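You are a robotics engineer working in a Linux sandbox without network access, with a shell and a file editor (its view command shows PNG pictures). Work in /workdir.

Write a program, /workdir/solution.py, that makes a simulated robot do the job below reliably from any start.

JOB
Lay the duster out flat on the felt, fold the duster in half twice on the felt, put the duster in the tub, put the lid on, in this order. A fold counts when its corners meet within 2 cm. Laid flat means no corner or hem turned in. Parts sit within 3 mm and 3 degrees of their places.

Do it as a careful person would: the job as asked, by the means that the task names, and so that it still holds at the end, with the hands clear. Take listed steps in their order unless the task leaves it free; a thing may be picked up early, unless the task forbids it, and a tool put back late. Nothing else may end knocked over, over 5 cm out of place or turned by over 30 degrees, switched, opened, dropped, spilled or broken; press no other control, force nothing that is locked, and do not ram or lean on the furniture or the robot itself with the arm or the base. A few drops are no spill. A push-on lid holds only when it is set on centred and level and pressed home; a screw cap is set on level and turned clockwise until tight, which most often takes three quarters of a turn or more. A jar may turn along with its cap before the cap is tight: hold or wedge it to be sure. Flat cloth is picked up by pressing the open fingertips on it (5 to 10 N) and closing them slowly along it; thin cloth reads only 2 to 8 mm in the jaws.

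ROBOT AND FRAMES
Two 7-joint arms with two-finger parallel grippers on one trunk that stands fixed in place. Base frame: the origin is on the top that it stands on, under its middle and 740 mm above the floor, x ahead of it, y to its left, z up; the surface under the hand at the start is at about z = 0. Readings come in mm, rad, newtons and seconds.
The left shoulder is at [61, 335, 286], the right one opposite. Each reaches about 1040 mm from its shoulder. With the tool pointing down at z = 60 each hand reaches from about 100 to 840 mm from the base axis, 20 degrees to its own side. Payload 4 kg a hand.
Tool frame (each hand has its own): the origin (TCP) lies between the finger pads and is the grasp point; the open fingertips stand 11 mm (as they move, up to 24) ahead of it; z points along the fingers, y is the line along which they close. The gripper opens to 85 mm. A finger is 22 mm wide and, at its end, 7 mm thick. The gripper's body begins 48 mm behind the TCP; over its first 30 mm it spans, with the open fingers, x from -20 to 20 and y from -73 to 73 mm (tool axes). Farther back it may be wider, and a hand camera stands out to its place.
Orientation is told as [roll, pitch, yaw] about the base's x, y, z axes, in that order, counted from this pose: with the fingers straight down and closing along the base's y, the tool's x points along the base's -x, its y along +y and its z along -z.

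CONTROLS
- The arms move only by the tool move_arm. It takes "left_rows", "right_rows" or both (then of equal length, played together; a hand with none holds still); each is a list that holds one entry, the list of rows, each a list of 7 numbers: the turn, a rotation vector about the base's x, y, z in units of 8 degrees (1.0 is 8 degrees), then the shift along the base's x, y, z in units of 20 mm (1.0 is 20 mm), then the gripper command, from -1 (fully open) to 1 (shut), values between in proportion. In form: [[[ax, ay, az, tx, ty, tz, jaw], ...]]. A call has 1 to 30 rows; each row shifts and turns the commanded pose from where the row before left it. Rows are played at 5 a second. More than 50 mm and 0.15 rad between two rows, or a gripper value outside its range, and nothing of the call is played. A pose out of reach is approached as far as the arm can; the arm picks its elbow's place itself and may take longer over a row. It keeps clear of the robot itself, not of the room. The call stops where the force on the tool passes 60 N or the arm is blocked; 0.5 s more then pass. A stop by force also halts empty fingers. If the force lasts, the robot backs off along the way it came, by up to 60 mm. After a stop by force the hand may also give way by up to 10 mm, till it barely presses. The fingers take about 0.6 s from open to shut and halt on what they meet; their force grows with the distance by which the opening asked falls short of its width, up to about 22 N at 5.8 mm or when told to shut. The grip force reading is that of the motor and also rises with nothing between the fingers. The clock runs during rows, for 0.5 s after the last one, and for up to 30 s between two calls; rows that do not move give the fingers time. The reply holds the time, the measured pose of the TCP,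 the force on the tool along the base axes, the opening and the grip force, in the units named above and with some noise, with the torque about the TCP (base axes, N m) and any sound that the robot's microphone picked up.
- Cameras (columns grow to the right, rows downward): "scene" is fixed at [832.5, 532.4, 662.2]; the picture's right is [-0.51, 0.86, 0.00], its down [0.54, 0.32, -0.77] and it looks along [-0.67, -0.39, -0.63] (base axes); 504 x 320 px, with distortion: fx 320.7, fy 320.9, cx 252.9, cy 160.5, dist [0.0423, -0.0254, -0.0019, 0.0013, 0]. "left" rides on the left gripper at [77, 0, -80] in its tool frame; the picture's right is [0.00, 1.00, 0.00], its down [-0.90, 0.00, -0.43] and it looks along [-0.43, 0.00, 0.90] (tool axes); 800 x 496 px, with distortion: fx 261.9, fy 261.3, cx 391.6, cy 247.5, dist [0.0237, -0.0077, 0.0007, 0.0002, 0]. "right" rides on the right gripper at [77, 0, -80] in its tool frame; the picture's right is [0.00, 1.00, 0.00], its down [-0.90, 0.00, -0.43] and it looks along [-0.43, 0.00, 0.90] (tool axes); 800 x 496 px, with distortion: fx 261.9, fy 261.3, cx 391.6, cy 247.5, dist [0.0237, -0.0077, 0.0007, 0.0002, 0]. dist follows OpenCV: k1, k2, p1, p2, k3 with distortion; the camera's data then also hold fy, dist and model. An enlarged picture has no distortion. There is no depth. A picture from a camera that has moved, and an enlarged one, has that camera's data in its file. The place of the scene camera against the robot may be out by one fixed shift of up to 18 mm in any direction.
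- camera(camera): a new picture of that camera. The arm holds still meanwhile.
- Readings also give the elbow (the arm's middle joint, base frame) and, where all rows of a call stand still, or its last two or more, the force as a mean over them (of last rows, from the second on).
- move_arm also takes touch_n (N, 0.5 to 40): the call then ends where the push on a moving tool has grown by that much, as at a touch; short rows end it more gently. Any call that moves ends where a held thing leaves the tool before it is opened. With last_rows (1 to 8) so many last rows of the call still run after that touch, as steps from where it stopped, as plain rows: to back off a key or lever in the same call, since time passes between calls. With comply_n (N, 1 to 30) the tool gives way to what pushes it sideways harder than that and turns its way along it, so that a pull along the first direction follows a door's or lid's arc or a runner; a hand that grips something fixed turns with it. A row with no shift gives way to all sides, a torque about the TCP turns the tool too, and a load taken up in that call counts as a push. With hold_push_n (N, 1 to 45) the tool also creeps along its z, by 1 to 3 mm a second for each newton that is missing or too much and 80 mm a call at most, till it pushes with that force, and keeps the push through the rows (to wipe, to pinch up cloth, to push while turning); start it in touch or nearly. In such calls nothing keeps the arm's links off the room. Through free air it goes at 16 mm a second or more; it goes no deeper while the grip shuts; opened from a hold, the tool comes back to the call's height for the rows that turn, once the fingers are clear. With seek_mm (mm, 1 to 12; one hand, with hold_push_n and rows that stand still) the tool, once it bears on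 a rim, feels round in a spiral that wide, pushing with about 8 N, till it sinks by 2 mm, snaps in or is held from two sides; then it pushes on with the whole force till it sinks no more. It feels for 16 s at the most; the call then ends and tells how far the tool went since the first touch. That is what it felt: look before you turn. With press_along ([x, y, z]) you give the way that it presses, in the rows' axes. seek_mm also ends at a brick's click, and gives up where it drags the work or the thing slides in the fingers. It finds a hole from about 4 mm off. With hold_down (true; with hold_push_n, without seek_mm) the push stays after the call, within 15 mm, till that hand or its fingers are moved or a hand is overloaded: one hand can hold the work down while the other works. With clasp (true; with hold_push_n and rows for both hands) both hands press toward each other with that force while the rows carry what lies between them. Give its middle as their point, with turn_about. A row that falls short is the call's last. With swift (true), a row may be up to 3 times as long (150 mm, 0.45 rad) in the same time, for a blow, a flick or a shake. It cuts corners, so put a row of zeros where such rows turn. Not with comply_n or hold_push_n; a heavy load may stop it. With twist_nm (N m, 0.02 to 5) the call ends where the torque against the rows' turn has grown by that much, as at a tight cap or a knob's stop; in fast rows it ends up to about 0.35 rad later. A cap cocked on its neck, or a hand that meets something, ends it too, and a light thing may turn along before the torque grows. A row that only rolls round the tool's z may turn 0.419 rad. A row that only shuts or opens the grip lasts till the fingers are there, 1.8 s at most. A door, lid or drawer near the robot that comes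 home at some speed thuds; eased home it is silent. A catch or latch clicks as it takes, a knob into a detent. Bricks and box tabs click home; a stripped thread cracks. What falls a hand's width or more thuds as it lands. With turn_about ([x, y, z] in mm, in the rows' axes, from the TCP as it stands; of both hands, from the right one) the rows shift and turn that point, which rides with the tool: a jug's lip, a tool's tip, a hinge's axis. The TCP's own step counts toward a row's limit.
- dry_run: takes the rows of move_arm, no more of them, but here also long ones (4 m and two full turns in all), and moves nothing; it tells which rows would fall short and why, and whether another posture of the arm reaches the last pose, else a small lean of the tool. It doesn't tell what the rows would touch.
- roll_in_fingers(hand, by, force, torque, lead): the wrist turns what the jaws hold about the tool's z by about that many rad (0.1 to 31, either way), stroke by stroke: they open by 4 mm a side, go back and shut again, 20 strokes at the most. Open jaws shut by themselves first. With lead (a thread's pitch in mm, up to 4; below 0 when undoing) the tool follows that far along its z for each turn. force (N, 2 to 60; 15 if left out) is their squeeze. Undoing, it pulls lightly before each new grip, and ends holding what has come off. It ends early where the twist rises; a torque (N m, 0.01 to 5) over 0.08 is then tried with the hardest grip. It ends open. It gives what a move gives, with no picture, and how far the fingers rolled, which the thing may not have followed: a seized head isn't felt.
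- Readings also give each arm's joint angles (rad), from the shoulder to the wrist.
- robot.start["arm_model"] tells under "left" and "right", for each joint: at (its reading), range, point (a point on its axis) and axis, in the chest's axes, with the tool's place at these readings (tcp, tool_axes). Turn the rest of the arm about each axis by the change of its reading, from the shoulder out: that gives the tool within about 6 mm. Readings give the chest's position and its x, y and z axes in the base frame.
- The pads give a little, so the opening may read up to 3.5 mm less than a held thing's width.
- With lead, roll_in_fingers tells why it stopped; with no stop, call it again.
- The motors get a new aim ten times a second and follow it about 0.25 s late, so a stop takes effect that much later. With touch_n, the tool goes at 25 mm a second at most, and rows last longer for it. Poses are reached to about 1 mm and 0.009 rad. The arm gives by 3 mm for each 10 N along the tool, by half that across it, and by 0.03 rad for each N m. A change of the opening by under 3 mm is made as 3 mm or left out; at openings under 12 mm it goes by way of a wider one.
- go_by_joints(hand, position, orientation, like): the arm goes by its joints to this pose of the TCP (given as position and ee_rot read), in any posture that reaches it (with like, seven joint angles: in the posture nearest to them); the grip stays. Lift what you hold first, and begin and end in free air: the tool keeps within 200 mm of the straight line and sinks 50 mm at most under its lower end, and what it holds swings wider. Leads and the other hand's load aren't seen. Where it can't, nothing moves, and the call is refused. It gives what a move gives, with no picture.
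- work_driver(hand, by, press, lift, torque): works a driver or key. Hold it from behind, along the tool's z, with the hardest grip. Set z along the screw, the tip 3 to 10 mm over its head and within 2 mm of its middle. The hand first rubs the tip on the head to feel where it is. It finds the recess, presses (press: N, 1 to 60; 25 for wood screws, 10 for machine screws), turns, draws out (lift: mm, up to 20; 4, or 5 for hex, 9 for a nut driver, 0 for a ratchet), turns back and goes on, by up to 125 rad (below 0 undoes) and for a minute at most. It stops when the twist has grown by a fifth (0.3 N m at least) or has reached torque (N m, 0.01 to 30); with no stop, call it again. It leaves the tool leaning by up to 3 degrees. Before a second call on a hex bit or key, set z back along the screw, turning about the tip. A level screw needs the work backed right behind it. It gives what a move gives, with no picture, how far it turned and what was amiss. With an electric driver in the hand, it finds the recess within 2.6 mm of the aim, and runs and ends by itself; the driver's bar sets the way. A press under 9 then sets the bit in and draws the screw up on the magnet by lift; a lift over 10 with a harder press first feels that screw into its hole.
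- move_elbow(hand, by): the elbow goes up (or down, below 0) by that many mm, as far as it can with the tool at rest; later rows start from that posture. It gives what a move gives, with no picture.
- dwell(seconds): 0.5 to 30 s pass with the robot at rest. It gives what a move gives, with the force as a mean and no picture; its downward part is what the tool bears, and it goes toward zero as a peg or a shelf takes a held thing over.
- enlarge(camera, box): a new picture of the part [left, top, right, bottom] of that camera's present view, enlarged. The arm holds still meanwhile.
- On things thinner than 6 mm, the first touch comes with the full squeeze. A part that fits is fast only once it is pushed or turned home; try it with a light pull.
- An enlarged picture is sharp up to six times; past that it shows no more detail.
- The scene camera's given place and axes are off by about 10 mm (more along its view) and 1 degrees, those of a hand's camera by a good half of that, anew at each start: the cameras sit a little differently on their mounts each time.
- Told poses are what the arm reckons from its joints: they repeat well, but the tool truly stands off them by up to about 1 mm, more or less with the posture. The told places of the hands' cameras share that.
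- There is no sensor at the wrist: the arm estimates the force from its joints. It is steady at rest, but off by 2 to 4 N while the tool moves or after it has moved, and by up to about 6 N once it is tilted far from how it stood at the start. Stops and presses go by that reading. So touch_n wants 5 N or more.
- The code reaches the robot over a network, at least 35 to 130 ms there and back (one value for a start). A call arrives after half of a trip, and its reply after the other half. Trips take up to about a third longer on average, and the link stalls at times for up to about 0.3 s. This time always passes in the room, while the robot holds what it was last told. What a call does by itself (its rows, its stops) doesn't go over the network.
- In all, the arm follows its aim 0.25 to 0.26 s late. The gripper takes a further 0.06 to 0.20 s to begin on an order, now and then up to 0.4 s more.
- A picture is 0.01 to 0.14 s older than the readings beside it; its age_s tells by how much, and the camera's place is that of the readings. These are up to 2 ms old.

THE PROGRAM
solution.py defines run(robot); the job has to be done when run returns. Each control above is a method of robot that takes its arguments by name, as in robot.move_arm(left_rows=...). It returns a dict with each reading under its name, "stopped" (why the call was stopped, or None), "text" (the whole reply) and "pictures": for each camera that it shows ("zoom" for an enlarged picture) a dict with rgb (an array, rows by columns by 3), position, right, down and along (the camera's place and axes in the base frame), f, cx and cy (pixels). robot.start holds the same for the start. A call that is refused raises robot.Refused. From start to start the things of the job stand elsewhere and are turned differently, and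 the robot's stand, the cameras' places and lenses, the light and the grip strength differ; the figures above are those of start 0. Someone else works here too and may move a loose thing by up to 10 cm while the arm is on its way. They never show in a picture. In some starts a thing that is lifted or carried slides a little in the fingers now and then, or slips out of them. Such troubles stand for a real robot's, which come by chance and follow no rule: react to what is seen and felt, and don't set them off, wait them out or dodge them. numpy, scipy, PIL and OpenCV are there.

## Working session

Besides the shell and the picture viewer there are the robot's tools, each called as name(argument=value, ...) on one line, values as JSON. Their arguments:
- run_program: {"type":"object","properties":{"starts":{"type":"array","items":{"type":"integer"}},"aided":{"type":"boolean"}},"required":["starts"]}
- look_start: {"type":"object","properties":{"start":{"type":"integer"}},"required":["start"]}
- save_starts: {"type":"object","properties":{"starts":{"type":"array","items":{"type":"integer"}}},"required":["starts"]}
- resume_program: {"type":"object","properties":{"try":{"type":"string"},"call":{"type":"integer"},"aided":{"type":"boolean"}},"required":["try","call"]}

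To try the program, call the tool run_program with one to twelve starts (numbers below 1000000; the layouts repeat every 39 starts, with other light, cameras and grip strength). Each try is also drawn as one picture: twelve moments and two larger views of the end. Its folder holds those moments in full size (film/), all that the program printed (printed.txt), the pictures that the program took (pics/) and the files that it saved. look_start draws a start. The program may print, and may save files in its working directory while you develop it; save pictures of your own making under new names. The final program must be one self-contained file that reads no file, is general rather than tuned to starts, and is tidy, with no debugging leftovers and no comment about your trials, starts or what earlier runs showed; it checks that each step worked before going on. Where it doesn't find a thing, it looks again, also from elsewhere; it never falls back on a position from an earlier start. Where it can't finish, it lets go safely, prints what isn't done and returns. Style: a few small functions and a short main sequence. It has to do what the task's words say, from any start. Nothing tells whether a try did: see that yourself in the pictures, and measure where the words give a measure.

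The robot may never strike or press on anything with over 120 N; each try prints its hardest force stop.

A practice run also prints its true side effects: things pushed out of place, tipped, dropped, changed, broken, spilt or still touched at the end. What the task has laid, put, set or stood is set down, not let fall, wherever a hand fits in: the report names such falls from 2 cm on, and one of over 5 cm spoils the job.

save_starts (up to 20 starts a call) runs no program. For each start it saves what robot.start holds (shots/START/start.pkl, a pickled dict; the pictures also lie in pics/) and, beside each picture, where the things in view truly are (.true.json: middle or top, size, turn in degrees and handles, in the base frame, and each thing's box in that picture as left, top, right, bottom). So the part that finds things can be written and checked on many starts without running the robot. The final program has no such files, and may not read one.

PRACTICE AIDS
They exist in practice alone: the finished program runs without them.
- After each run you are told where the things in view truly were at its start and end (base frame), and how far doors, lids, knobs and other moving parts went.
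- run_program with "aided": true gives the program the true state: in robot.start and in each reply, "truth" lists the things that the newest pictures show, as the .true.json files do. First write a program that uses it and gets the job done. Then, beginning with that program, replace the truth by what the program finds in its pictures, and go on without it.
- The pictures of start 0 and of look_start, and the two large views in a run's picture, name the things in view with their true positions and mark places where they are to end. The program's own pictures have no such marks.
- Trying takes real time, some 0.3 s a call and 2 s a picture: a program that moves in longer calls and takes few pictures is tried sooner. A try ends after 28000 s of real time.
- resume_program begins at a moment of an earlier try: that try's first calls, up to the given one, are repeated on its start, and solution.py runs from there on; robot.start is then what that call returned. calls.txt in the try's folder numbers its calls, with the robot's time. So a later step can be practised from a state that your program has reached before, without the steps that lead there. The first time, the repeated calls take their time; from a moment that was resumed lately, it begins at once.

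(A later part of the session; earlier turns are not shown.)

View /workdir/view/m.png

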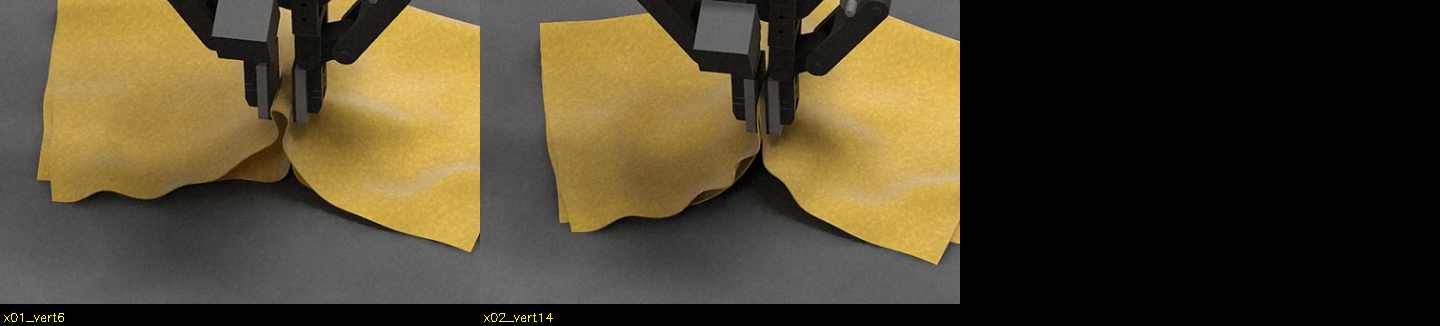

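```bash
cd /workdir; ls; wc -l src/*; cat src/a_head.py src/b_vision.py
```

```text
dev
pics
runs
shots
solution.py
src
start0
view
   62 src/a_head.py
  195 src/b_vision.py
  201 src/c_motion.py
  186 src/d_bench.py
  260 src/e_cloth.py
   51 src/f_finish.py
   59 src/z_dev.py
 1014 total
"""Spread the duster on the felt, fold it twice, put it in the tub and put the lid on.

Places and directions on the table are complex numbers (x + iy, mm, base frame); angles are in rad.
"""
from collections import namedtuple
from itertools import permutations, product

import cv2
import numpy as np
from scipy.ndimage import gaussian_filter1d, maximum_filter1d
from scipy.optimize import least_squares
from scipy.spatial.transform import Rotation

Square = namedtuple('Square', 'at axis side')
Kind = namedtuple('Kind', 'name side top edge_colour')  # edge_colour: RGB mix that rises on leaving it
Pose = namedtuple('Pose', 'at z yaw lean')  # of the shut fingertips; lean points the way they slant
Grip = namedtuple('Grip', 'at inward')  # middle between the open fingers; the line they close along
Corner = namedtuple('Corner', 'at inward angle blunt index')
Lay = namedtuple('Lay', 'length behind spots')  # what hangs; hands to its middle once laid; (cost, middle, way)s
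Move = namedtuple('Move', 'grips ahead lay')  # ahead points from the cloth to the side that it is held by

FELT = Kind('felt', 420, 0, (1, 0, -1))
TUB = Kind('tub', 190, 50, (0, 0, -1))
LID = Kind('lid', 192, 10, (2, -2, 0))
SEATED_LID = LID._replace(top=53)
DUSTER_SIDE = 297
FELT_TO_WALL = 540
QUARTERS = 1j ** np.arange(4)

HANDS = ('left', 'right')
OTHER = {'left': 'right', 'right': 'left'}
SHOULDER = {'left': 61 + 335j, 'right': 61 - 335j}
SHOULDER_Z, UPPER_ARM, FOREARM, WRIST_TO_TIP, TCP_TO_TIP, OPEN = 286, 421, 314, 333, 24, 85
MAST = -12 + 0j


class Hitch(Exception):
    """A step went wrong in a way that another try may mend."""


def unit(v):
    return v / abs(v)


def along(v, direction):
    return (v * np.conj(direction)).real


def xyz(at, z):
    return np.stack(np.broadcast_arrays(np.real(at), np.imag(at), z), -1).astype(float)


def grid(centre, half, step, axis=1):
    line = np.arange(-half, half + step / 2, step)
    return centre + axis * (line[None, :] + 1j * line[:, None])


def outside(square, points):
    """How far the points lie outside the square; below zero inside it."""
    local = (points - square.at) / square.axis
    return np.maximum(abs(local.real), abs(local.imag)) - square.side / 2


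# ---------------------------------------------------------------- pictures

class View:
    """A picture with its camera's geometry; `mount` corrects the camera's told place and axes."""

    def __init__(self, picture, mount=np.zeros(6)):
        self.picture, self.mount = picture, mount
        self.rgb = np.asarray(picture['rgb'], np.float32)
        self.red, self.blue, self.light = tones(self.rgb)
        self.wood = (abs(self.red) < 0.08) & (abs(self.blue) < 0.1) & (self.light > -0.35)

    def frame(self, mount):
        told = np.array([self.picture[k] for k in ('right', 'down', 'along')], float)
        axes = Rotation.from_rotvec(mount[3:] / 1000).as_matrix() @ told
        return np.array(self.picture['position']) + mount[:3] @ told, axes

    def rays(self, points, z):
        place, axes = self.frame(self.mount)
        return (xyz(points, z) - place) @ axes.T

    def landing(self, rays, z, mount):
        place, axes = self.frame(mount)
        ways = rays @ axes
        hits = place + ways * ((z - place[2]) / ways[:, 2])[:, None]
        return hits[:, 0] + 1j * hits[:, 1]

    def read(self, image, points, z):
        """The image's values at these points of the level plane z; zero where they are not in view."""
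        lens, rays = self.picture, self.rays(points, z)
        x, y = (rays[..., i] / np.maximum(rays[..., 2], 1) for i in (0, 1))
        k1, k2, p1, p2 = lens.get('dist', np.zeros(5))[:4]
        r2 = x * x + y * y
        radial = 1 + k1 * r2 + k2 * r2 * r2
        u = lens['cx'] + lens['f'] * (x * radial + 2 * p1 * x * y + p2 * (r2 + 2 * x * x))
        v = lens['cy'] + lens.get('fy', lens['f']) * (y * radial + 2 * p2 * x * y + p1 * (r2 + 2 * y * y))
        u[r2 > 3.5] = -9
        return cv2.remap(np.float32(image), np.float32(u), np.float32(v), cv2.INTER_LINEAR)

    def shows(self, kind):
        """Which pixels have that thing's colour."""
        if kind.name == 'lid':
            return self.red < -0.35
        grey = (abs(self.red + 0.19) < 0.08) & (abs(self.blue - 0.36) < 0.14)
        return grey & ((self.light > 0) if kind is TUB else (abs(self.light + 0.5) < 0.4))


def tones(rgb):
    """Log redness, blueness and lightness of each pixel, counted from those of the wooden top."""
    log = np.log(cv2.GaussianBlur(rgb, (0, 0), 0.7) + 4)
    tone = np.dstack([log[..., 0] - log[..., 1], log[..., 2] - log[..., 1], log[..., 1]])
    sample, wood = tone[::4, ::4].reshape(-1, 3), np.array([0.19, -0.37, 5.1])
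    for spread in (0.15, 0.1, 0.07):
        like = sample[(abs(sample - wood) < [spread, spread, 0.4]).all(1)]
        if len(like) > 100:
            wood = np.median(like, 0)
    return np.moveaxis(tone - wood.astype(np.float32), -1, 0)


def search(views, kind, around, radius):
    """The square of that kind that fits the views best, to some mm, or None."""
    step = 6
    points = grid(around, radius + kind.side * 0.7, step)
    votes = sum(view.read(view.shows(kind) - (1.0 * view.wood if kind is FELT else 0.5 * ~view.shows(kind)), points, kind.top)
                for view in views)
    size, box = len(points), round(kind.side / step) | 1
    middle, found = (size - 1) / 2, []
    for degrees in range(0, 90, 2):
        turned = cv2.warpAffine(votes, cv2.getRotationMatrix2D((middle, middle), degrees, 1), (size, size))
        inner, outer = (cv2.boxFilter(turned, -1, (n, n), normalize=False, borderType=cv2.BORDER_CONSTANT)
                        for n in (box, box + 8))
        _, score, _, (col, row) = cv2.minMaxLoc(2 * inner - outer)
        axis = np.exp(1j * np.radians(degrees))
        found.append((score, Square(around + axis * step * complex(col - middle, row - middle), axis, kind.side)))
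    score, square = max(found, key=lambda entry: entry[0])
    return square if score > 0.3 * box * box else None


def edge_rays(view, kind, square, span):
    """Camera rays to the colour edges near the square's sides, and the side that each belongs to."""
    offsets = np.arange(-span - 2, span + 2.1, 0.5)
    sides = np.repeat(QUARTERS, 40)
    feet = square.side * (0.5 + 1j * np.tile(np.linspace(-0.46, 0.46, 40), 4))
    points = square.at + square.axis * sides[:, None] * (feet[:, None] + offsets)
    profile = view.read(view.rgb @ np.float32(kind.edge_colour), points, kind.top)
    in_view = view.read(view.light > -1.2, points, kind.top)[:, :len(offsets) // 2 + 4].min(1) > 0.9
    slope = gaussian_filter1d(profile, 1.5, axis=1, order=1)
    rows, peak = np.arange(len(feet)), slope[:, 3:-3].argmax(1) + 3
    before, top, after = (slope[rows, peak + k] for k in (-1, 0, 1))
    shift = 0.5 * np.clip((before - after) / np.minimum(2 * (before - 2 * top + after), -1e-6), -1, 1)
    good = in_view & (top > 3)
    return view.rays(points[rows, peak] + square.axis * sides * shift, kind.top)[good], sides[good]


def refine(views, kind, square, calibrate=False):
    """Fits the square to its edges: with its apparent size, or else with the camera's mount. None if unseen."""
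    for span in (16, 7, 3):
        edges = [edge_rays(view, kind, square, span) for view in views]

        def misses(x):
            mount = x[3:] if calibrate else views[0].mount
            side = kind.side if calibrate else x[3]
            gaps = [along(view.landing(rays, kind.top, mount) - complex(*x[:2]), sides * np.exp(1j * x[2])) - side / 2
                    for view, (rays, sides) in zip(views, edges)]
            softened = np.arcsinh(np.concatenate(gaps) * 9 / span) * span / 9
            return np.r_[softened, x[3:] / 8 if calibrate else (side - kind.side) / 20]

        start = [square.at.real, square.at.imag, np.angle(square.axis), *(views[0].mount if calibrate else [square.side])]
        fit = least_squares(misses, start, x_scale='jac')
        square = Square(complex(*fit.x[:2]), np.exp(1j * fit.x[2]), kind.side if calibrate else fit.x[3])
        for view in views if calibrate else ():
            view.mount = fit.x[3:]
    return square if (abs(fit.fun) < 0.6).sum() > 50 * len(views) else None


def duster_ring(views, around, radius, step, felt, tub):
    """The duster's outline on the table as points 2 mm apart, anticlockwise, or None."""
    points = grid(around, radius, step)
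    limit = np.where(outside(felt, points) < -3 * step, 0.03, -0.16)
    mask = np.zeros(points.shape, bool)
    for view in views:
        hue = view.read((view.red > -0.13) & (view.red < 0.15) & (view.light > -1.6), points, 2)
        mask |= (view.read(view.blue, points, 2) < limit) & (hue > 0.5)
    if tub:
        mask &= outside(tub, points) > 0
    mask = cv2.morphologyEx(np.uint8(mask), cv2.MORPH_OPEN, np.ones((2, 2) if step > 3 else (3, 3)))
    contours = cv2.findContours(mask, cv2.RETR_EXTERNAL, cv2.CHAIN_APPROX_NONE)[0]
    contour = max(contours, key=cv2.contourArea, default=None)
    if contour is None or cv2.contourArea(contour) * step ** 2 < 3000:
        return None
    ring = gaussian_filter1d(points[contour[:, 0, 1], contour[:, 0, 0]], 1, mode='wrap')
    ring = ring if area(ring) > 0 else ring[::-1]
    way = np.cumsum(abs(ring - np.roll(ring, 1)))
    return np.interp(np.arange(0, way[-1], 2), way, ring, period=way[-1])


def area(ring):
    return (np.conj(ring) * np.roll(ring, -1)).imag.sum() / 2



def corners_of(ring):
    """The outline's jutting corners in their order; blunt is how much of the tip is missing."""
    turn = np.angle((np.roll(ring, -12) - ring) / (ring - np.roll(ring, 12)))
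    corners = []
    for index in np.flatnonzero((turn > 0.5) & (turn == maximum_filter1d(turn, 19, mode='wrap'))):
        near = np.roll(ring, -index)
        before, after = near[-13:-5].mean(), near[6:14].mean()
        back, forth = unit(near[-23:-15].mean() - before), unit(near[16:24].mean() - after)
        angle = np.angle(back / forth) % (2 * np.pi)
        if 0.2 < angle < 2.7:
            inward = unit(back + forth)
            tip = min(near[np.arange(-8, 9)], key=lambda point: along(point, inward))
            corners.append(Corner(tip, inward, angle, along(tip - crossing(before, back, after, forth), inward), index))
    return corners


def sides_of(ring, corners):
    """(corner, next corner, how far the outline between them strays from straight) all round."""
    for a, b in zip(corners, corners[1:] + corners[:1]):
        if a is not b:
            points = np.roll(ring, -a.index)[:(b.index - a.index) % len(ring)]
            yield a, b, abs(along(points - a.at, 1j * unit(b.at - a.at))).max()


def quad_of(ring):
    """Where the lines along the four sides of a roughly oblong outline meet, anticlockwise, a longest side first."""
    box = cv2.boxPoints(cv2.minAreaRect(np.float32(np.c_[ring.real, ring.imag]))) @ [1, 1j]
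    ends = sorted(np.argmin(abs(ring - corner)) for corner in box)
    lines = []
    for first, last in zip(ends, ends[1:] + [ends[0] + len(ring)]):
        stretch = np.take(ring, np.linspace(first, last + 1, 40).astype(int), mode='wrap')
        lines.append((stretch[5:20].mean(), stretch[20:35].mean() - stretch[5:20].mean()))
    quad = np.array([crossing(*lines[k - 1], *lines[k]) for k in range(4)])
    return np.roll(quad, -np.argmax(abs(np.roll(quad, -1) - quad)))


def crossing(point, way, other_point, other_way):
    return point + way * along(other_point - point, 1j * other_way) / (along(way, 1j * other_way) or 1e-9)


def tip_toward(ring, way):
    """How far the outline reaches that way from its middle, and how wide it is 8 and 16 mm short of there."""
    local = (ring - ring.mean()) / way
    reach = local.real.max()
    return reach, np.ptp(local.imag[local.real > reach - 8]), np.ptp(local.imag[local.real > reach - 16])


def still_there(view, ring, near, slack):
    """Whether the duster's outline near that place is still where the ring has it."""
    outward = -1j * unit(np.roll(ring, -3) - np.roll(ring, 3))
    points = (ring + outward * np.array([[-slack], [slack]]))[:, abs(ring - near) < 80]
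    inner, outer = view.read(view.blue < -0.16, points, 2) > 0.5
    clear = view.read(view.light > -1, points, 2).min(0) > 0.9
    return ((~inner | outer) & clear).sum() <= 0.4 * clear.sum() + 2
```

```bash
cd /workdir; cat src/c_motion.py
```

```text
# ---------------------------------------------------------------- arms

# Balls (x, y, height over the fingertips, radius) that cover a hand with its camera.
HAND_BALLS = np.array([(0, y * side, z, r) for y, z, r in ((20, 12, 10), (32, 50, 18), (44, 85, 20)) for side in (1, -1)]
                      + [(0, 0, z, 42) for z in (115, 165, 220, 275, 333)]
                      + [(-77, 0, 112, 24), (-60, 20, 195, 30), (-60, -20, 195, 30), (50, 0, 125, 20)], float)
MAST_BALLS = np.array([(-10, 0, 30, 46), (35, 0, 90, 26), (-20, 0, 90, 30), (-70, 0, 90, 26), (-110, 0, 90, 26)]
                      + [(-15 - 0.27 * z, 0, 100 + z, 20) for z in range(30, 700, 45)], float)
BASE_BALLS = np.array([(60, y, z, 48) for y in (330, -330) for z in range(30, 320, 55)], float)
JOINT_7_SENSE = {'left': -1, 'right': 1}
ANY_LEAN = [0j] + [size * np.exp(1j * way) for size in np.arange(0.15, 0.95, 0.15) for way in np.arange(12) * np.pi / 6]
SIDE_LEAN = 0.12 * np.array([0, 1, -1, 2, -2, 3, -3, 4, -4, 5, -5])
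OUT = 14  # the cost from which a pose or a plan is not tried


def tilt(lean):
    return Rotation.from_rotvec([lean.imag, -lean.real, 0])


def attitude(pose):
    return tilt(complex(pose.lean)) * Rotation.from_rotvec([0, 0, pose.yaw])


def backed_off(pose, distance):
    x, y, z = attitude(pose).apply([0, 0, distance])
    return pose._replace(at=pose.at + complex(x, y), z=pose.z + z)


def raised(poses, by):
    return {hand: pose._replace(z=pose.z + by) for hand, pose in poses.items()}


def between(a, b, share):
    return Pose(*(p + (q - p) * share for p, q in zip(a, b)))


def distance(a, b):
    return np.hypot(abs(b.at - a.at), b.z - a.z)


def bearing(hand, at):
    return np.angle(at - SHOULDER[hand])


def wound(hand, at, yaw):
    """The same yaw, wound so that it lies in the last joint's range."""
    return bearing(hand, at) - (bearing(hand, at) - yaw) % (2 * np.pi)


def arm_balls(hand, pose):
    """Balls that cover the hand and the arm with its elbow up, and how far the posture nears the arm's limits."""
    turn = attitude(pose).as_matrix()
    tip, shoulder = xyz(pose.at, pose.z), xyz(SHOULDER[hand], SHOULDER_Z)
    wrist = tip + turn[:, 2] * WRIST_TO_TIP
    out, span = complex(*(wrist - shoulder)[:2]), np.linalg.norm(wrist - shoulder)
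    rise = np.arctan2(wrist[2] - SHOULDER_Z, abs(out)) + np.arccos(
        np.clip((span ** 2 + UPPER_ARM ** 2 - FOREARM ** 2) / (2 * span * UPPER_ARM), -1, 1))
    elbow = shoulder + UPPER_ARM * xyz(unit(out) * np.cos(rise), np.sin(rise))
    bend = np.arccos((elbow - wrist) @ turn[:, 2] / np.linalg.norm(elbow - wrist))
    excess = [(span - 700) / 10, (300 - span) / 15, (bend - 1.85) / 0.06, (-UPPER_ARM * np.cos(rise) - 40) / 25,
              (abs(pose.yaw - np.angle(out) + np.pi) - 2.2) / 0.2, (abs(np.angle(out)) - 2.4) / 0.2]
    links = np.vstack([np.linspace(wrist, elbow, 6)[1:], np.linspace(elbow, shoulder, 7)[1:-1]])
    hand_part = np.c_[tip + HAND_BALLS[:, :3] @ turn.T, HAND_BALLS[:, 3]]
    return np.vstack([hand_part, np.c_[links, np.full(len(links), 46)]]), excess


def gap(a, b):
    return (np.linalg.norm(a[:, None, :3] - b[None, :, :3], axis=2) - a[:, None, 3] - b[None, :, 3]).min()


def crowding(poses):
    """The cost of the two arms being near each other or crossed."""
    if len(poses) < 2:
        return 0
    balls = [arm_balls(hand, pose)[0] for hand, pose in poses.items()]
    for arm in balls:
        arm[len(HAND_BALLS):, 3] += 20
    ways = {hand: pose.at - SHOULDER[hand] for hand, pose in poses.items()}
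    crossed = all(along(SHOULDER[OTHER[hand]] - SHOULDER[hand], 1j * way) * along(poses[OTHER[hand]].at - SHOULDER[hand], 1j * way) < 0
                  for hand, way in ways.items())
    return max(0, (25 - gap(*balls)) / 9) ** 2 + 8 * crossed


class Arms:
    """Moves the hands along paths: lists of {hand: Pose}."""

    def __init__(self, robot):
        self.robot, self.state = robot, robot.start
        self.jaws = {hand: OPEN for hand in HANDS}

    def pose(self, hand):
        turn = Rotation.from_euler('xyz', self.state[hand + '_ee_rot'])
        down = turn.apply([0, 0, -1])
        x, y, z = self.state[hand + '_position'] + TCP_TO_TIP * down
        lean = complex(*down[:2]) / np.sinc(np.arccos(np.clip(-down[2], -1, 1)) / np.pi)
        yaw = (tilt(lean).inv() * turn).as_rotvec()[2]
        near = bearing(hand, complex(x, y)) - np.pi + JOINT_7_SENSE[hand] * self.state[hand + '_joint angles'][6]
        return Pose(complex(x, y), z, near + np.angle(np.exp(1j * (yaw - near))), lean)

    def poses(self, hands=HANDS):
        return {hand: self.pose(hand) for hand in hands}

    def holds(self, hand):
        return self.jaws[hand] == 0 and self.state[hand + '_opening'] > 0.7

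    def rows(self, path, step, turn):
        now, rows = self.poses({hand for stop in path for hand in stop}), {}
        for stop in path:
            goals = {**now, **stop}
            count = max(max(distance(a, b) / step, (abs(b.yaw - a.yaw) + abs(b.lean - a.lean)) / turn)
                        for a, b in zip(now.values(), goals.values()))
            for hand in now:
                poses = [between(now[hand], goals[hand], share) for share in np.linspace(0, 1, int(count) + 2)]
                places = np.array([xyz(*backed_off(pose, TCP_TO_TIP)[:2]) for pose in poses])
                turns = [(attitude(b) * attitude(a).inv()).as_rotvec(degrees=True) for a, b in zip(poses, poses[1:])]
                rows.setdefault(hand, []).extend(
                    np.r_[t / 8, shift / 20, 1 - 2 * self.jaws[hand] / OPEN].tolist() for t, shift in zip(turns, np.diff(places, axis=0)))
            now = goals
        return rows

    def can_follow(self, path):
        for coarse in (1, 2, 4, 8):
            rows = self.rows(path, 120 * coarse, 0.5 * coarse)
            if max(map(len, rows.values())) <= 30:
                break
        try:
            reply = self.robot.dry_run(**{hand + '_rows': [some] for hand, some in rows.items()})
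        except self.robot.Refused:
            return False
        return not any('fall short' in key for key in reply)

    def play(self, rows, **options):
        """Plays the rows; tells why they were stopped, if they were."""
        for first in range(0, max(map(len, rows.values())), 30):
            self.state = self.robot.move_arm(**{hand + '_rows': [some[first:first + 30]] for hand, some in rows.items()}, **options)
            if self.state['stopped']:
                return self.state['stopped']

    def follow(self, path, step=40):
        """Follows the path to its end; cloth that only settles in the fingers does not end it."""
        holders = [hand for hand in HANDS if self.holds(hand)]
        stopped = self.play(self.rows(path, step, 0.14))
        if not all(map(self.holds, holders)):
            raise Hitch('the duster slipped out of the fingers')
        if stopped and holders and 'left the tool' in stopped:
            hand = holders[0]
            now, stops = self.pose(hand), [stop[hand] for stop in path if hand in stop]
            detours = [distance(a, now) + distance(now, b) - distance(a, b) for a, b in zip(stops, stops[1:])] + [10]
            return self.follow(path[(np.argmin(detours) + 1) % len(detours):], step)
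        for hand, goal in path[-1].items():
            pose = self.pose(hand)
            if stopped or abs(pose.at - goal.at) > 8 or abs(pose.z - goal.z) > 15 or abs(pose.yaw - goal.yaw) > 0.1:
                raise Hitch(f'the {hand} hand did not get there: {stopped}')

    def feel(self, path, step, force):
        """Follows the path until a hand feels this force; tells whether it did."""
        return bool(self.play(self.rows(path, step, 0.14), touch_n=force))

    def set_jaws(self, hands, opening):
        self.jaws.update({hand: opening for hand in hands})
        self.play({hand: [[0] * 6 + [1 - 2 * opening / OPEN]] * 2 for hand in hands})

    def rub(self, shifts, opening, force, settle):
        """Presses the fingertips down and slowly sets the jaws, while each hand shifts as given."""
        rows, count = {}, int(max(abs(self.jaws[hand] - opening) for hand in shifts) // 4.5) + 1
        for hand, shift in shifts.items():
            widths = np.r_[[self.jaws[hand]] * settle, np.linspace(self.jaws[hand], opening, count + 1)[1:], [opening] * 2]
            steps = np.r_[[0] * settle, [shift / count] * count, 0, 0] + 0.12 * (-1) ** np.arange(len(widths))
            rows[hand] = [[0, 0, 0, s.real / 20, s.imag / 20, 0, 1 - 2 * w / OPEN] for s, w in zip(steps + 0j, widths)]
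            self.jaws[hand] = opening
        self.play(rows, hold_push_n=force)

    def right_elbows(self, hands):
        for hand in hands:
            wrist = backed_off(self.pose(hand), WRIST_TO_TIP).at
            elbow = complex(*self.state[hand + '_elbow'][:2])
            if abs(along(elbow - SHOULDER[hand], 1j * unit(wrist - SHOULDER[hand]))) > 90:
                try:
                    self.state = self.robot.move_elbow(hand=hand, by=150)
                except self.robot.Refused:
                    pass


def air_way(hand, start, goal, height, swing):
    """Up to the height, across (in a swing round the shoulder, or straight) and down."""
    a, b = (pose._replace(z=max(pose.z, height)) for pose in (start, goal))
    way = [between(a, b, share) for share in np.linspace(0, 1, 4)]
    if swing:
        arc = np.exp(np.linspace(np.log(a.at - SHOULDER[hand]), np.log(b.at - SHOULDER[hand]), 4))
        way = [pose._replace(at=SHOULDER[hand] + at) for pose, at in zip(way, arc)]
    return way + [goal]



def air_paths(now, goals):
    """Paths through the air, the plainest first: the hands together, then one after the other."""
    for orders in ([None], list(permutations(goals)) * (len(goals) > 1)):
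        for height, order, swings in product((130, 300), orders, product((False, True), repeat=len(goals))):
            legs = {hand: air_way(hand, now[hand], goals[hand], height, swing) for hand, swing in zip(goals, swings)}
            yield [{hand: pose} for hand in order for pose in legs[hand]] if order else [dict(zip(legs, stop)) for stop in zip(*legs.values())]
```

```bash
cd /workdir; cat src/d_bench.py
```

```text
# ---------------------------------------------------------------- the workplace

class Bench:
    """What is known of the table and the things on it, and the hands that work there."""

    def __init__(self, robot):
        self.robot, self.arms = robot, Arms(robot)
        self.random = np.random.default_rng(0)
        self.mounts, self.inward, self.last_held = {}, {}, []
        self.felt = self.tub = self.lid = self.wall = self.duster = self.middle = None

    def strain(self, hand, pose, in_tub=False):
        """The cost of a pose, from the arm's limits and from nearness to things; 0 is easy."""
        balls, excess = arm_balls(hand, pose)
        at, z, radius = balls[:, 0] + 1j * balls[:, 1], balls[:, 2], balls[:, 3]
        gaps = [gap(balls, MAST_BALLS) - 10, gap(balls[:len(HAND_BALLS)], BASE_BALLS) - 10, (z - radius)[4:].min(),
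                FELT_TO_WALL - 50 - (along(at - self.felt.at, self.wall) + radius).max()]
        for thing, top in ((None if in_tub else self.tub, TUB.top), (self.lid, LID.top)):
            if thing:
                gaps.append((np.hypot(np.maximum(outside(thing, at), 0), np.maximum(z - top, 0)) - radius).min() - 14)
        return sum(max(0, e) ** 2 for e in excess + [(12 - g) / 5 for g in gaps])

    def stance(self, hand, pose, leans=ANY_LEAN, back=0, **options):
        """(cost, pose) for the easiest of these leans, added to the pose's own and then backed off along the tool."""
        best = np.inf, pose
        for lean in leans:
            if abs(lean) ** 2 * 6 >= best[0]:
                break
            leant = backed_off(pose._replace(lean=pose.lean + lean), back)
            best = min(best, (abs(lean) ** 2 * 6 + self.strain(hand, leant, **options), leant), key=cost_of)
        return best

    def trouble(self, path):
        """The worst strain and crowding on the way along the path."""
        now, worst = self.arms.poses(), 0
        for stop in path:
            goal = {**now, **stop}
            for share in (0.34, 0.67, 1) if goal != now else ():
                poses = {hand: between(now[hand], goal[hand], share) for hand in HANDS}
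                worst = max(worst, crowding(poses) + sum(self.strain(hand, poses[hand]) for hand in stop))
            now = goal
        return worst

    def travel(self, goals):
        """Takes the hands through the air to these poses, by a way that is clear of the room and the robot."""
        now, found = self.arms.poses(), []
        bound = max(crowding({**now, **ends}) + sum(self.strain(hand, ends[hand]) for hand in goals) for ends in (now, goals))
        for path in air_paths(now, goals):
            cost = self.trouble(path) - bound
            if cost > 1:
                found.append((cost, path))
            elif self.arms.can_follow(path):
                break
        else:
            path = next((path for cost, path in sorted(found, key=cost_of)[:5] if cost < OUT and self.arms.can_follow(path)), None)
            if not path:
                raise Hitch('no clear way for the ' + ' and '.join(goals) + ' arm')
        self.arms.follow(path)
        self.arms.right_elbows(goals)

    def resting(self, hand, busy):
        """A pose for this hand that is out of the way of the other one's poses."""
        now, taken = self.arms.pose(hand), np.vstack([arm_balls(OTHER[hand], pose)[0] for pose in busy])

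        def cost(pose):
            strain = max(self.strain(hand, stop) for stop in air_way(hand, now, pose, 130, True)[1:])
            apart = gap(arm_balls(hand, pose)[0], taken)
            return strain + abs(pose.at - now.at) / 300 - min(abs(pose.at - busy[0].at), 450) / 60 - min(apart, 150) / 15
        places = SHOULDER[hand] + 380 * np.exp(1j * np.radians(np.arange(-105, 106, 15)))
        return min([Pose(at, 230, bearing(hand, at) - np.pi, 0j) for at in places] + [now] * int(now.z > 150), key=cost)

    def go(self, goals, then=()):
        """Takes hands to their goals, and an idle hand out of the way of these and of the path that follows."""
        for idle in set(HANDS) - set(goals):
            rest = self.resting(idle, [stop[OTHER[idle]] for stop in (goals, *then)])
            if rest != self.arms.pose(idle):
                goals = {**goals, idle: rest}
        try:
            self.travel(goals)
        except Hitch:
            for hand in HANDS:
                self.travel({hand: self.resting(hand, [self.arms.pose(OTHER[hand])] + [goals.get(OTHER[hand])] * (OTHER[hand] in goals))})
            self.travel(goals)

    def outlooks(self, at, back, hands=HANDS, axis=None):
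        """(cost, hand, pose) for looking down on a place, the best first."""
        found = []
        for hand, way in product(hands, (axis or self.felt.axis) * QUARTERS):
            yaw = wound(hand, at, np.angle(way))
            cost, pose = self.stance(hand, Pose(at + way * (300 - back) / 3.5, 0, yaw, 0j), back=back)
            x, y, _ = attitude(pose).apply([-77, 0, 104])
            cost += (abs(pose.at + complex(x, y) - at) / 80) ** 2 + abs(yaw - self.arms.pose(hand).yaw) / 4
            found.append((cost + abs(at - SHOULDER[hand]) / 500 + (hand not in self.mounts), hand, pose))
        return sorted(found, key=cost_of)

    def picture(self, camera, close=False):
        if close:
            picture = self.robot.enlarge(camera=camera, box=[140, 0, 660, 322])['pictures']['zoom']
        else:
            picture = self.robot.camera(camera=camera)['pictures'][camera]
        return View(picture, self.mounts.get(camera, np.zeros(6)))

    def view_from(self, outlooks, close=True):
        """A picture from the first of these outlooks that a hand gets to."""
        for _, hand, pose in outlooks[:4]:
            self.arms.jaws[hand] = OPEN
            try:
                self.go({hand: pose})
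            except Hitch:
                continue
            return self.picture(hand, close)
        raise Hitch('no hand gets to look there')

    def all_views(self):
        return [self.picture(camera) for camera in ('scene',) + HANDS]

    def calibrate(self, hand):
        """Finds the felt exactly, and how the hand's camera sits on its mount, from views of the felt's edges."""
        views, outlooks = [], self.outlooks(self.felt.at, 380, [hand])
        ordered = sorted(outlooks[:3], key=lambda outlook: outlook[2].yaw)
        if abs(ordered[0][2].yaw - self.arms.pose(hand).yaw) > abs(ordered[-1][2].yaw - self.arms.pose(hand).yaw):
            ordered.reverse()
        for outlook in ordered:
            try:
                views.append(self.view_from([outlook], close=False))
            except Hitch:
                continue
        felt = len(views) > 1 and search(views, FELT, self.felt.at, 120)
        felt = felt and refine(views, FELT, felt, calibrate=True)
        if not felt:
            raise Hitch('the felt is not seen from above')
        self.felt, self.mounts[hand] = felt, views[0].mount
        return views

    def look_down(self, at, back, axis=None):
        """A close view of the place from above, by a calibrated camera."""
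        hand = self.outlooks(at, back, axis=axis)[0][1]
        if hand not in self.mounts:
            self.calibrate(hand)
        return self.view_from(self.outlooks(at, back, [hand], axis))

    def measure(self, kind, guess):
        """The tub's or the lid's exact place, looked for near the guess and then all over the table."""
        for _ in range(4):
            if guess:
                view = self.look_down(guess.at, 235 + kind.top, guess.axis)
                seen = search([view], kind, guess.at, 130)
                exact = seen and abs(seen.at - guess.at) < 30 and refine([view], kind, seen)
                if exact and abs(exact.side - kind.side) < 9:
                    return exact
            guess = guess and seen or search(self.all_views(), kind, self.felt.at, 550)
        raise Hitch(f'the {kind.name} is not to be seen')

    def outline(self):
        """The duster's outline from above; it is looked for where it was last and then all over the table."""
        for _ in range(5):
            ring = duster_ring([self.look_down(self.duster, 300)], self.duster, 330, 1.2, self.felt, self.tub)
            if ring is not None and abs(ring.mean() - self.duster) < 70:
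                self.duster = ring.mean()
                return ring
            if ring is None:
                ring = duster_ring(self.all_views(), self.felt.at, 650, 4, self.felt, self.tub)
            self.duster = self.felt.at + 300 * self.random.normal(size=2) @ [1, 1j] if ring is None else ring.mean()
        raise Hitch('the duster is not to be seen')


def cost_of(entry):
    return entry[0]


def survey(bench):
    """Finds the felt, the wall, the tub, the lid and the duster."""
    views = bench.all_views()
    felt = bench.felt = search(views, FELT, 300, 700)
    if not felt:
        raise Hitch('the felt is not to be seen')
    tub, lid = search(views, TUB, felt.at, 450), search(views, LID, felt.at, 550)
    # The felt lies at the table's front edge, so nothing stands beyond that side; the wall is opposite.
    standing = np.array([MAST, *SHOULDER.values()] + [thing.at for thing in (tub, lid) if thing]) - felt.at
    bench.wall = -min(felt.axis * QUARTERS, key=lambda way: along(standing, way).max())
    views += bench.calibrate(bench.outlooks((tub or felt).at, 285)[0][1])
    bench.tub = bench.measure(TUB, tub)
    bench.lid = bench.measure(LID, search(views, LID, felt.at, 550))
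    ring = duster_ring(views, felt.at, 650, 4, bench.felt, bench.tub)
    bench.duster = felt.at if ring is None else ring.mean()
```

```bash
cd /workdir; cat src/e_cloth.py
```

```text
# ---------------------------------------------------------------- pinching and laying cloth

def middle_of(poses):
    return np.mean([pose.at for pose in poses.values()])


def stances(bench, poses):
    """(cost, poses) with the leans that the arms need; near the table a hand's two fingers stay level."""
    cost, leant = 0, {}
    for hand, pose in poses.items():
        way, inward = np.exp(1j * pose.yaw), middle_of(poses) - pose.at
        splay = way * along(inward, way) / (abs(inward) + 1) * max(0, 100 - abs(inward)) / 160
        strain, leant[hand] = bench.stance(hand, pose._replace(lean=splay), ANY_LEAN if pose.z > 40 else SIDE_LEAN * way)
        cost += strain
    return cost + crowding(leant), leant


def pinch_stances(bench, grips):
    """(cost, poses) for every way to share the grips out among the hands, the best first."""
    found = []
    for hands, sides in product(permutations(HANDS, len(grips)), product((1j, -1j), repeat=len(grips))):
        cost, poses = stances(bench, {hand: Pose(grip.at, 0, wound(hand, grip.at, np.angle(grip.inward * side)), 0j)
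                                      for hand, grip, side in zip(hands, grips, sides)})
        # Leaning fingertips touch with their lower edge.
        found.append((cost, {hand: pose._replace(at=pose.at + 9 * pose.lean / max(abs(pose.lean), 0.2)) for hand, pose in poses.items()}))
    return sorted(found, key=cost_of)


def clutter(bench, points, overhang=-20):
    """The cost of cloth lying at these points, off the felt or against other things."""
    gaps = [overhang - outside(bench.felt, points), outside(bench.tub, points) - 20, outside(bench.lid, points) - 12]
    gaps += [abs(points - post) - 66 for post in (MAST, *SHOULDER.values())]
    return sum((max(0, -gap.min()) / 11) ** 2 for gap in gaps)


def rectangle(length, width):
    ring = np.exp(2j * np.pi * np.arange(48) / 48)
    ring /= np.maximum(abs(ring.real), abs(ring.imag))
    return (ring.real * length + 1j * ring.imag * width) / 2


def lay_plans(bench, held, ahead, lay, limit=OUT):
    """(cost, way, path) for hanging the cloth over a spot's far end (4 stops) and drawing it down; the best first."""
    middle, height, plans = middle_of(held), max(pose.z for pose in held.values()), []
    high = lay.length + 45
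    for spot_cost, centre, way in lay.spots:
        end, turn = centre + way * lay.behind, np.angle(way / ahead)
        across = end - way * high - middle
        stops = [(middle + across * share, turn * share, max(z * high, min(height, high)))
                 for share, z in ((0, 0.45), (0.3, 0.9), (0.65, 1), (1, 1))]
        stops += [(end + way * s, turn, z) for s, z in ((-high, high - 35), (80 - high, high - 70),
                                                        (35 - high / 2, high / 2 - 20), (-15, 30), (10, 14), (0, 2))]
        base, worst, path = spot_cost + abs(turn) / 3 + abs(across) / 800, 0, []
        for at, angle, z in reversed(stops):
            if base + worst >= limit:
                break
            cost, poses = stances(bench, {hand: Pose(at + (pose.at - middle) * np.exp(1j * angle), z, pose.yaw + angle, 0j)
                                          for hand, pose in held.items()})
            worst, path = max(worst, cost), [poses] + path
        if base + worst < limit:
            plans.append((base + worst, way, path))
            limit = min(limit, base + worst + 2)
    return sorted(plans, key=cost_of)


def best_move(bench, moves):
    """Of (cost, move)s the one that costs least with the arms' strain, its pinching poses and the path after them."""
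    limit, best = 3 * OUT, None
    for doubt, move in sorted(moves, key=cost_of):
        for cost, poses in pinch_stances(bench, move.grips) if doubt < limit else ():
            if cost < OUT:
                for lay_cost, _, path in lay_plans(bench, poses, move.ahead, move.lay, min(OUT, 2 * (limit - doubt) - cost))[:1]:
                    limit, best = doubt + (cost + lay_cost) / 2, (move, poses, path)
    if not best:
        raise Hitch('the duster lies out of reach')
    return best


def pinch(bench, ring, moves, width, creep):
    """Pinches the cloth for the best of the moves; while they shut, the fingers creep inward by that much."""
    arms = bench.arms
    move, poses, path = best_move(bench, moves)
    arms.jaws.update({hand: width for hand in poses})
    bench.go({hand: backed_off(pose, 70) for hand, pose in poses.items()}, path)
    if ring is not None and not all(still_there(bench.picture(hand), ring, pose.at, 10) for hand, pose in poses.items()):
        raise Hitch('the duster has been moved')
    arms.follow([{hand: backed_off(pose, 22) for hand, pose in poses.items()}], 20)
    arms.feel([{hand: backed_off(pose, 1) for hand, pose in poses.items()}], 5, 8)
    arms.rub({hand: grip.inward * creep for hand, grip in zip(poses, move.grips)}, 0, 6, 6)
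    bench.inward = {hand: grip.inward / np.exp(1j * poses[hand].yaw) for hand, grip in zip(poses, move.grips)}
    if not all(map(arms.holds, poses)):
        let_go(bench, list(poses), width + 6, creep + 8 * bool(creep))
        raise Hitch('the pinch took nothing')
    return move, list(poses)


def hang(bench, hands, ahead, lay):
    """Carries the cloth to where it hangs ready to be laid; returns the way that it will be drawn and that path."""
    for _, way, path in lay_plans(bench, bench.arms.poses(hands), ahead, lay, 2 * OUT)[:6]:
        if bench.arms.can_follow(path):
            bench.arms.follow(path[:4])
            bench.duster = middle_of(path[-1]) - way * lay.behind
            return way, path[4:]
    raise Hitch('there is no way to lay the duster from this hold')


def let_go(bench, hands, width, smooth):
    """Opens the fingers and lifts them off; to smooth the pinch out, they press and wipe outward as they open."""
    arms = bench.arms
    bench.last_held = [arms.pose(hand).at for hand in hands]
    if smooth:
        arms.rub({hand: -bench.inward[hand] * np.exp(1j * arms.pose(hand).yaw) * smooth for hand in hands}, width, 5, 3)
    else:
        arms.set_jaws(hands, width)
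    arms.follow([raised(arms.poses(hands), 70)], 25)


def set_down(bench):
    """After a hitch: lowers what is still held, on the felt if it can, lets go of it and lifts the hands."""
    arms = bench.arms
    held = arms.poses([hand for hand in HANDS if arms.holds(hand)])
    if held and max(pose.z for pose in held.values()) > 40:
        over_felt = {hand: pose._replace(at=pose.at + bench.middle - middle_of(held), z=60) for hand, pose in held.items()}
        try:
            bench.go(stances(bench, over_felt)[1])
        except Hitch:
            pass
        arms.feel([{hand: arms.pose(hand)._replace(z=10) for hand in held}], 20, 10)
        bench.duster = middle_of(arms.poses(held))
    for hand in HANDS:
        arms.set_jaws([hand], max(arms.jaws[hand], 45))
        if arms.pose(hand).z < 90:
            arms.play(arms.rows([{hand: arms.pose(hand)._replace(z=100)}], 25, 0.14))


def felt_spots(bench, length, width, onward):
    """The best (cost, middle, way)s for cloth of this size on the felt; onward(middle, way) costs the next step."""
    spots, shape = [], rectangle(length, width)
    room = (FELT.side - width) / 2 - 12
    for way in bench.felt.axis * np.exp(2j * np.pi * np.arange(24) / 24):
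        fits = sorted([(clutter(bench, middle + way * shape) + abs(middle - bench.middle) / 400, middle)
                       for middle in grid(bench.felt.at, room, room / 4, bench.felt.axis).ravel()], key=cost_of)
        spots += [(cost, middle, way) for cost, middle in fits if cost < fits[0][0] + 1]
    spots = sorted(spots, key=cost_of)
    spots = [spot for spot in spots if spot[0] < spots[0][0] + 4]
    spots = sorted([(cost + onward(middle, way), middle, way) for cost, middle, way in spots[::len(spots) // 150 + 1]], key=cost_of)
    kept = []
    for cost, middle, way in spots:
        if not any(abs(way - other) < 0.3 and abs(middle - near) < 45 for _, near, other in kept):
            kept.append((cost - spots[0][0], middle, way))
    return kept[:16]


# ---------------------------------------------------------------- spreading the duster

CORNER_WIDTH, ROUNDS = 38, 30


def corner_grip(corner):
    return Grip(corner.at + corner.inward * np.clip(29 - corner.blunt, 18, 27), corner.inward)


def spreading_lays(bench):
    """How the duster can be laid on the felt: from one corner, and from a hem so that two hands reach another hem."""
    def regrip(middle, way):
        for extra, hem in ((0, -way), (1, 1j * way), (1, -1j * way)):
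            outward = hem * unit(1 + np.array([1j, -1j]))
            yield extra + pinch_stances(bench, [Grip(middle + 178 * out, -out) for out in outward])[0][0] / 2

    def onward(middle, way):
        costs = regrip(middle, way)
        tail = next(costs)
        return tail if tail < 1.5 else min(tail, *costs)
    bench.middle = bench.felt.at
    hem = Lay(262, 112, felt_spots(bench, DUSTER_SIDE, DUSTER_SIDE, onward))
    bench.middle = hem.spots[0][1]
    kite = np.r_[np.linspace(-230, 200, 12), 100j, -100j]
    drapes = [(clutter(bench, bench.middle + way * kite, 15) / 2, bench.middle, way)
              for way in bench.felt.axis * np.exp(2j * np.pi * np.arange(12) / 12)]
    return Lay(380, 168, sorted(drapes, key=cost_of)), hem


def falseness(corner):
    """How little this looks like one of the duster's own corners, lying open."""
    return min(abs(corner.angle - np.pi / 2) / 0.25 + max(0, corner.blunt - 3) / 3, 5)


def spreading_moves(ring, drape, hem, last_held):
    """(doubt, move)s: both ends of a straight side for two hands; a corner or any point of the outline for one."""
    corners, moves = corners_of(ring), []
    for a, b, stray in sides_of(ring, corners):
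        length = abs(b.at - a.at)
        if 190 < length < 315:
            lesser, greater = sorted(map(falseness, (a, b)))
            doubt = lesser + greater / 2 + max(0, 290 - length) / 40 + stray / 12
            doubt += 2 * sum(abs(corner.at - at) < 75 for corner in (a, b) for at in last_held) * (len(last_held) - 1)
            moves.append((doubt, Move([corner_grip(a), corner_grip(b)], -1j * unit(b.at - a.at), hem)))
    for corner in corners:
        doubt = 7 + max(0, corner.angle - 1.7) / 0.3 + max(0, corner.blunt) / 8 - abs(corner.at - ring.mean()) / 150
        moves.append((doubt, Move([corner_grip(corner)], -corner.inward, drape)))
    for point, inward in zip(ring[::25], 1j * unit(np.roll(ring, -8) - np.roll(ring, 8))[::25]):
        moves.append((12, Move([Grip(point + 24 * inward, inward)], -inward, drape)))
    return moves


def stretch(bench, sure):
    """Draws the hands apart until the cloth between them is taut: by a little where it is sure to be a whole hem."""
    arms = bench.arms

    def apart(by):
        held = arms.poses()
        return [{hand: pose._replace(at=pose.at + by / 2 * unit(pose.at - middle_of(held))) for hand, pose in held.items()}]

    def span():
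        return abs(arms.pose('left').at - arms.pose('right').at)
    arms.follow(apart(np.clip(234 - span(), 5, 12) if sure else 4), 3)
    if not sure and arms.feel(apart(max(300 - span(), 10)), 2, 3.5):
        arms.follow(apart(-5))


def spread(bench, ring, moves):
    """One round of lifting the duster and laying it down again."""
    nearly_flat = area(ring) > 0.89 * DUSTER_SIDE ** 2
    move, hands = pinch(bench, ring if nearly_flat else None, moves, CORNER_WIDTH, CORNER_WIDTH / 2 - 2)
    way, path = hang(bench, hands, move.ahead, move.lay)
    if len(hands) == 2:
        stretch(bench, nearly_flat and abs(move.grips[0].at - move.grips[1].at) > 238)
        _, path = hang(bench, hands, way, move.lay)
    bench.arms.follow(path, 25)
    let_go(bench, hands, CORNER_WIDTH + 6, CORNER_WIDTH / 2 + 6)


def lies_flat(bench, ring):
    """Whether the duster lies open on the felt, with four pointed corners and straight hems."""
    quad = quad_of(ring)
    tips = [tip_toward(ring, unit(corner - ring.mean())) for corner in quad]
    return (area(ring) > 0.925 * DUSTER_SIDE ** 2 and outside(bench.felt, ring).max() < 0
            and all(reach > 194 and narrow < 28 and 26 < wide < 52 for reach, narrow, wide in tips)
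            and all(stray < 13 for _, _, stray in sides_of(ring, corners_of(ring))))


def flatten(bench):
    """Lays the duster out until it lies flat; returns its outline."""
    drape, hem = spreading_lays(bench)
    best = stale = 0
    for _ in range(ROUNDS):
        try:
            ring = bench.outline()
            if lies_flat(bench, ring):
                return ring
            best, stale = (area(ring), 0) if area(ring) > best + 1000 else (best, stale + 1)
            moves = spreading_moves(ring, drape, hem, bench.last_held)
            if stale > 5:
                moves, best = [entry for entry in moves if entry[1].lay is drape], 0
            spread(bench, ring, [(doubt + bench.random.normal(0, 0.4), move) for doubt, move in moves])
        except Hitch:
            set_down(bench)
    raise Hitch('the duster does not come to lie flat')
```

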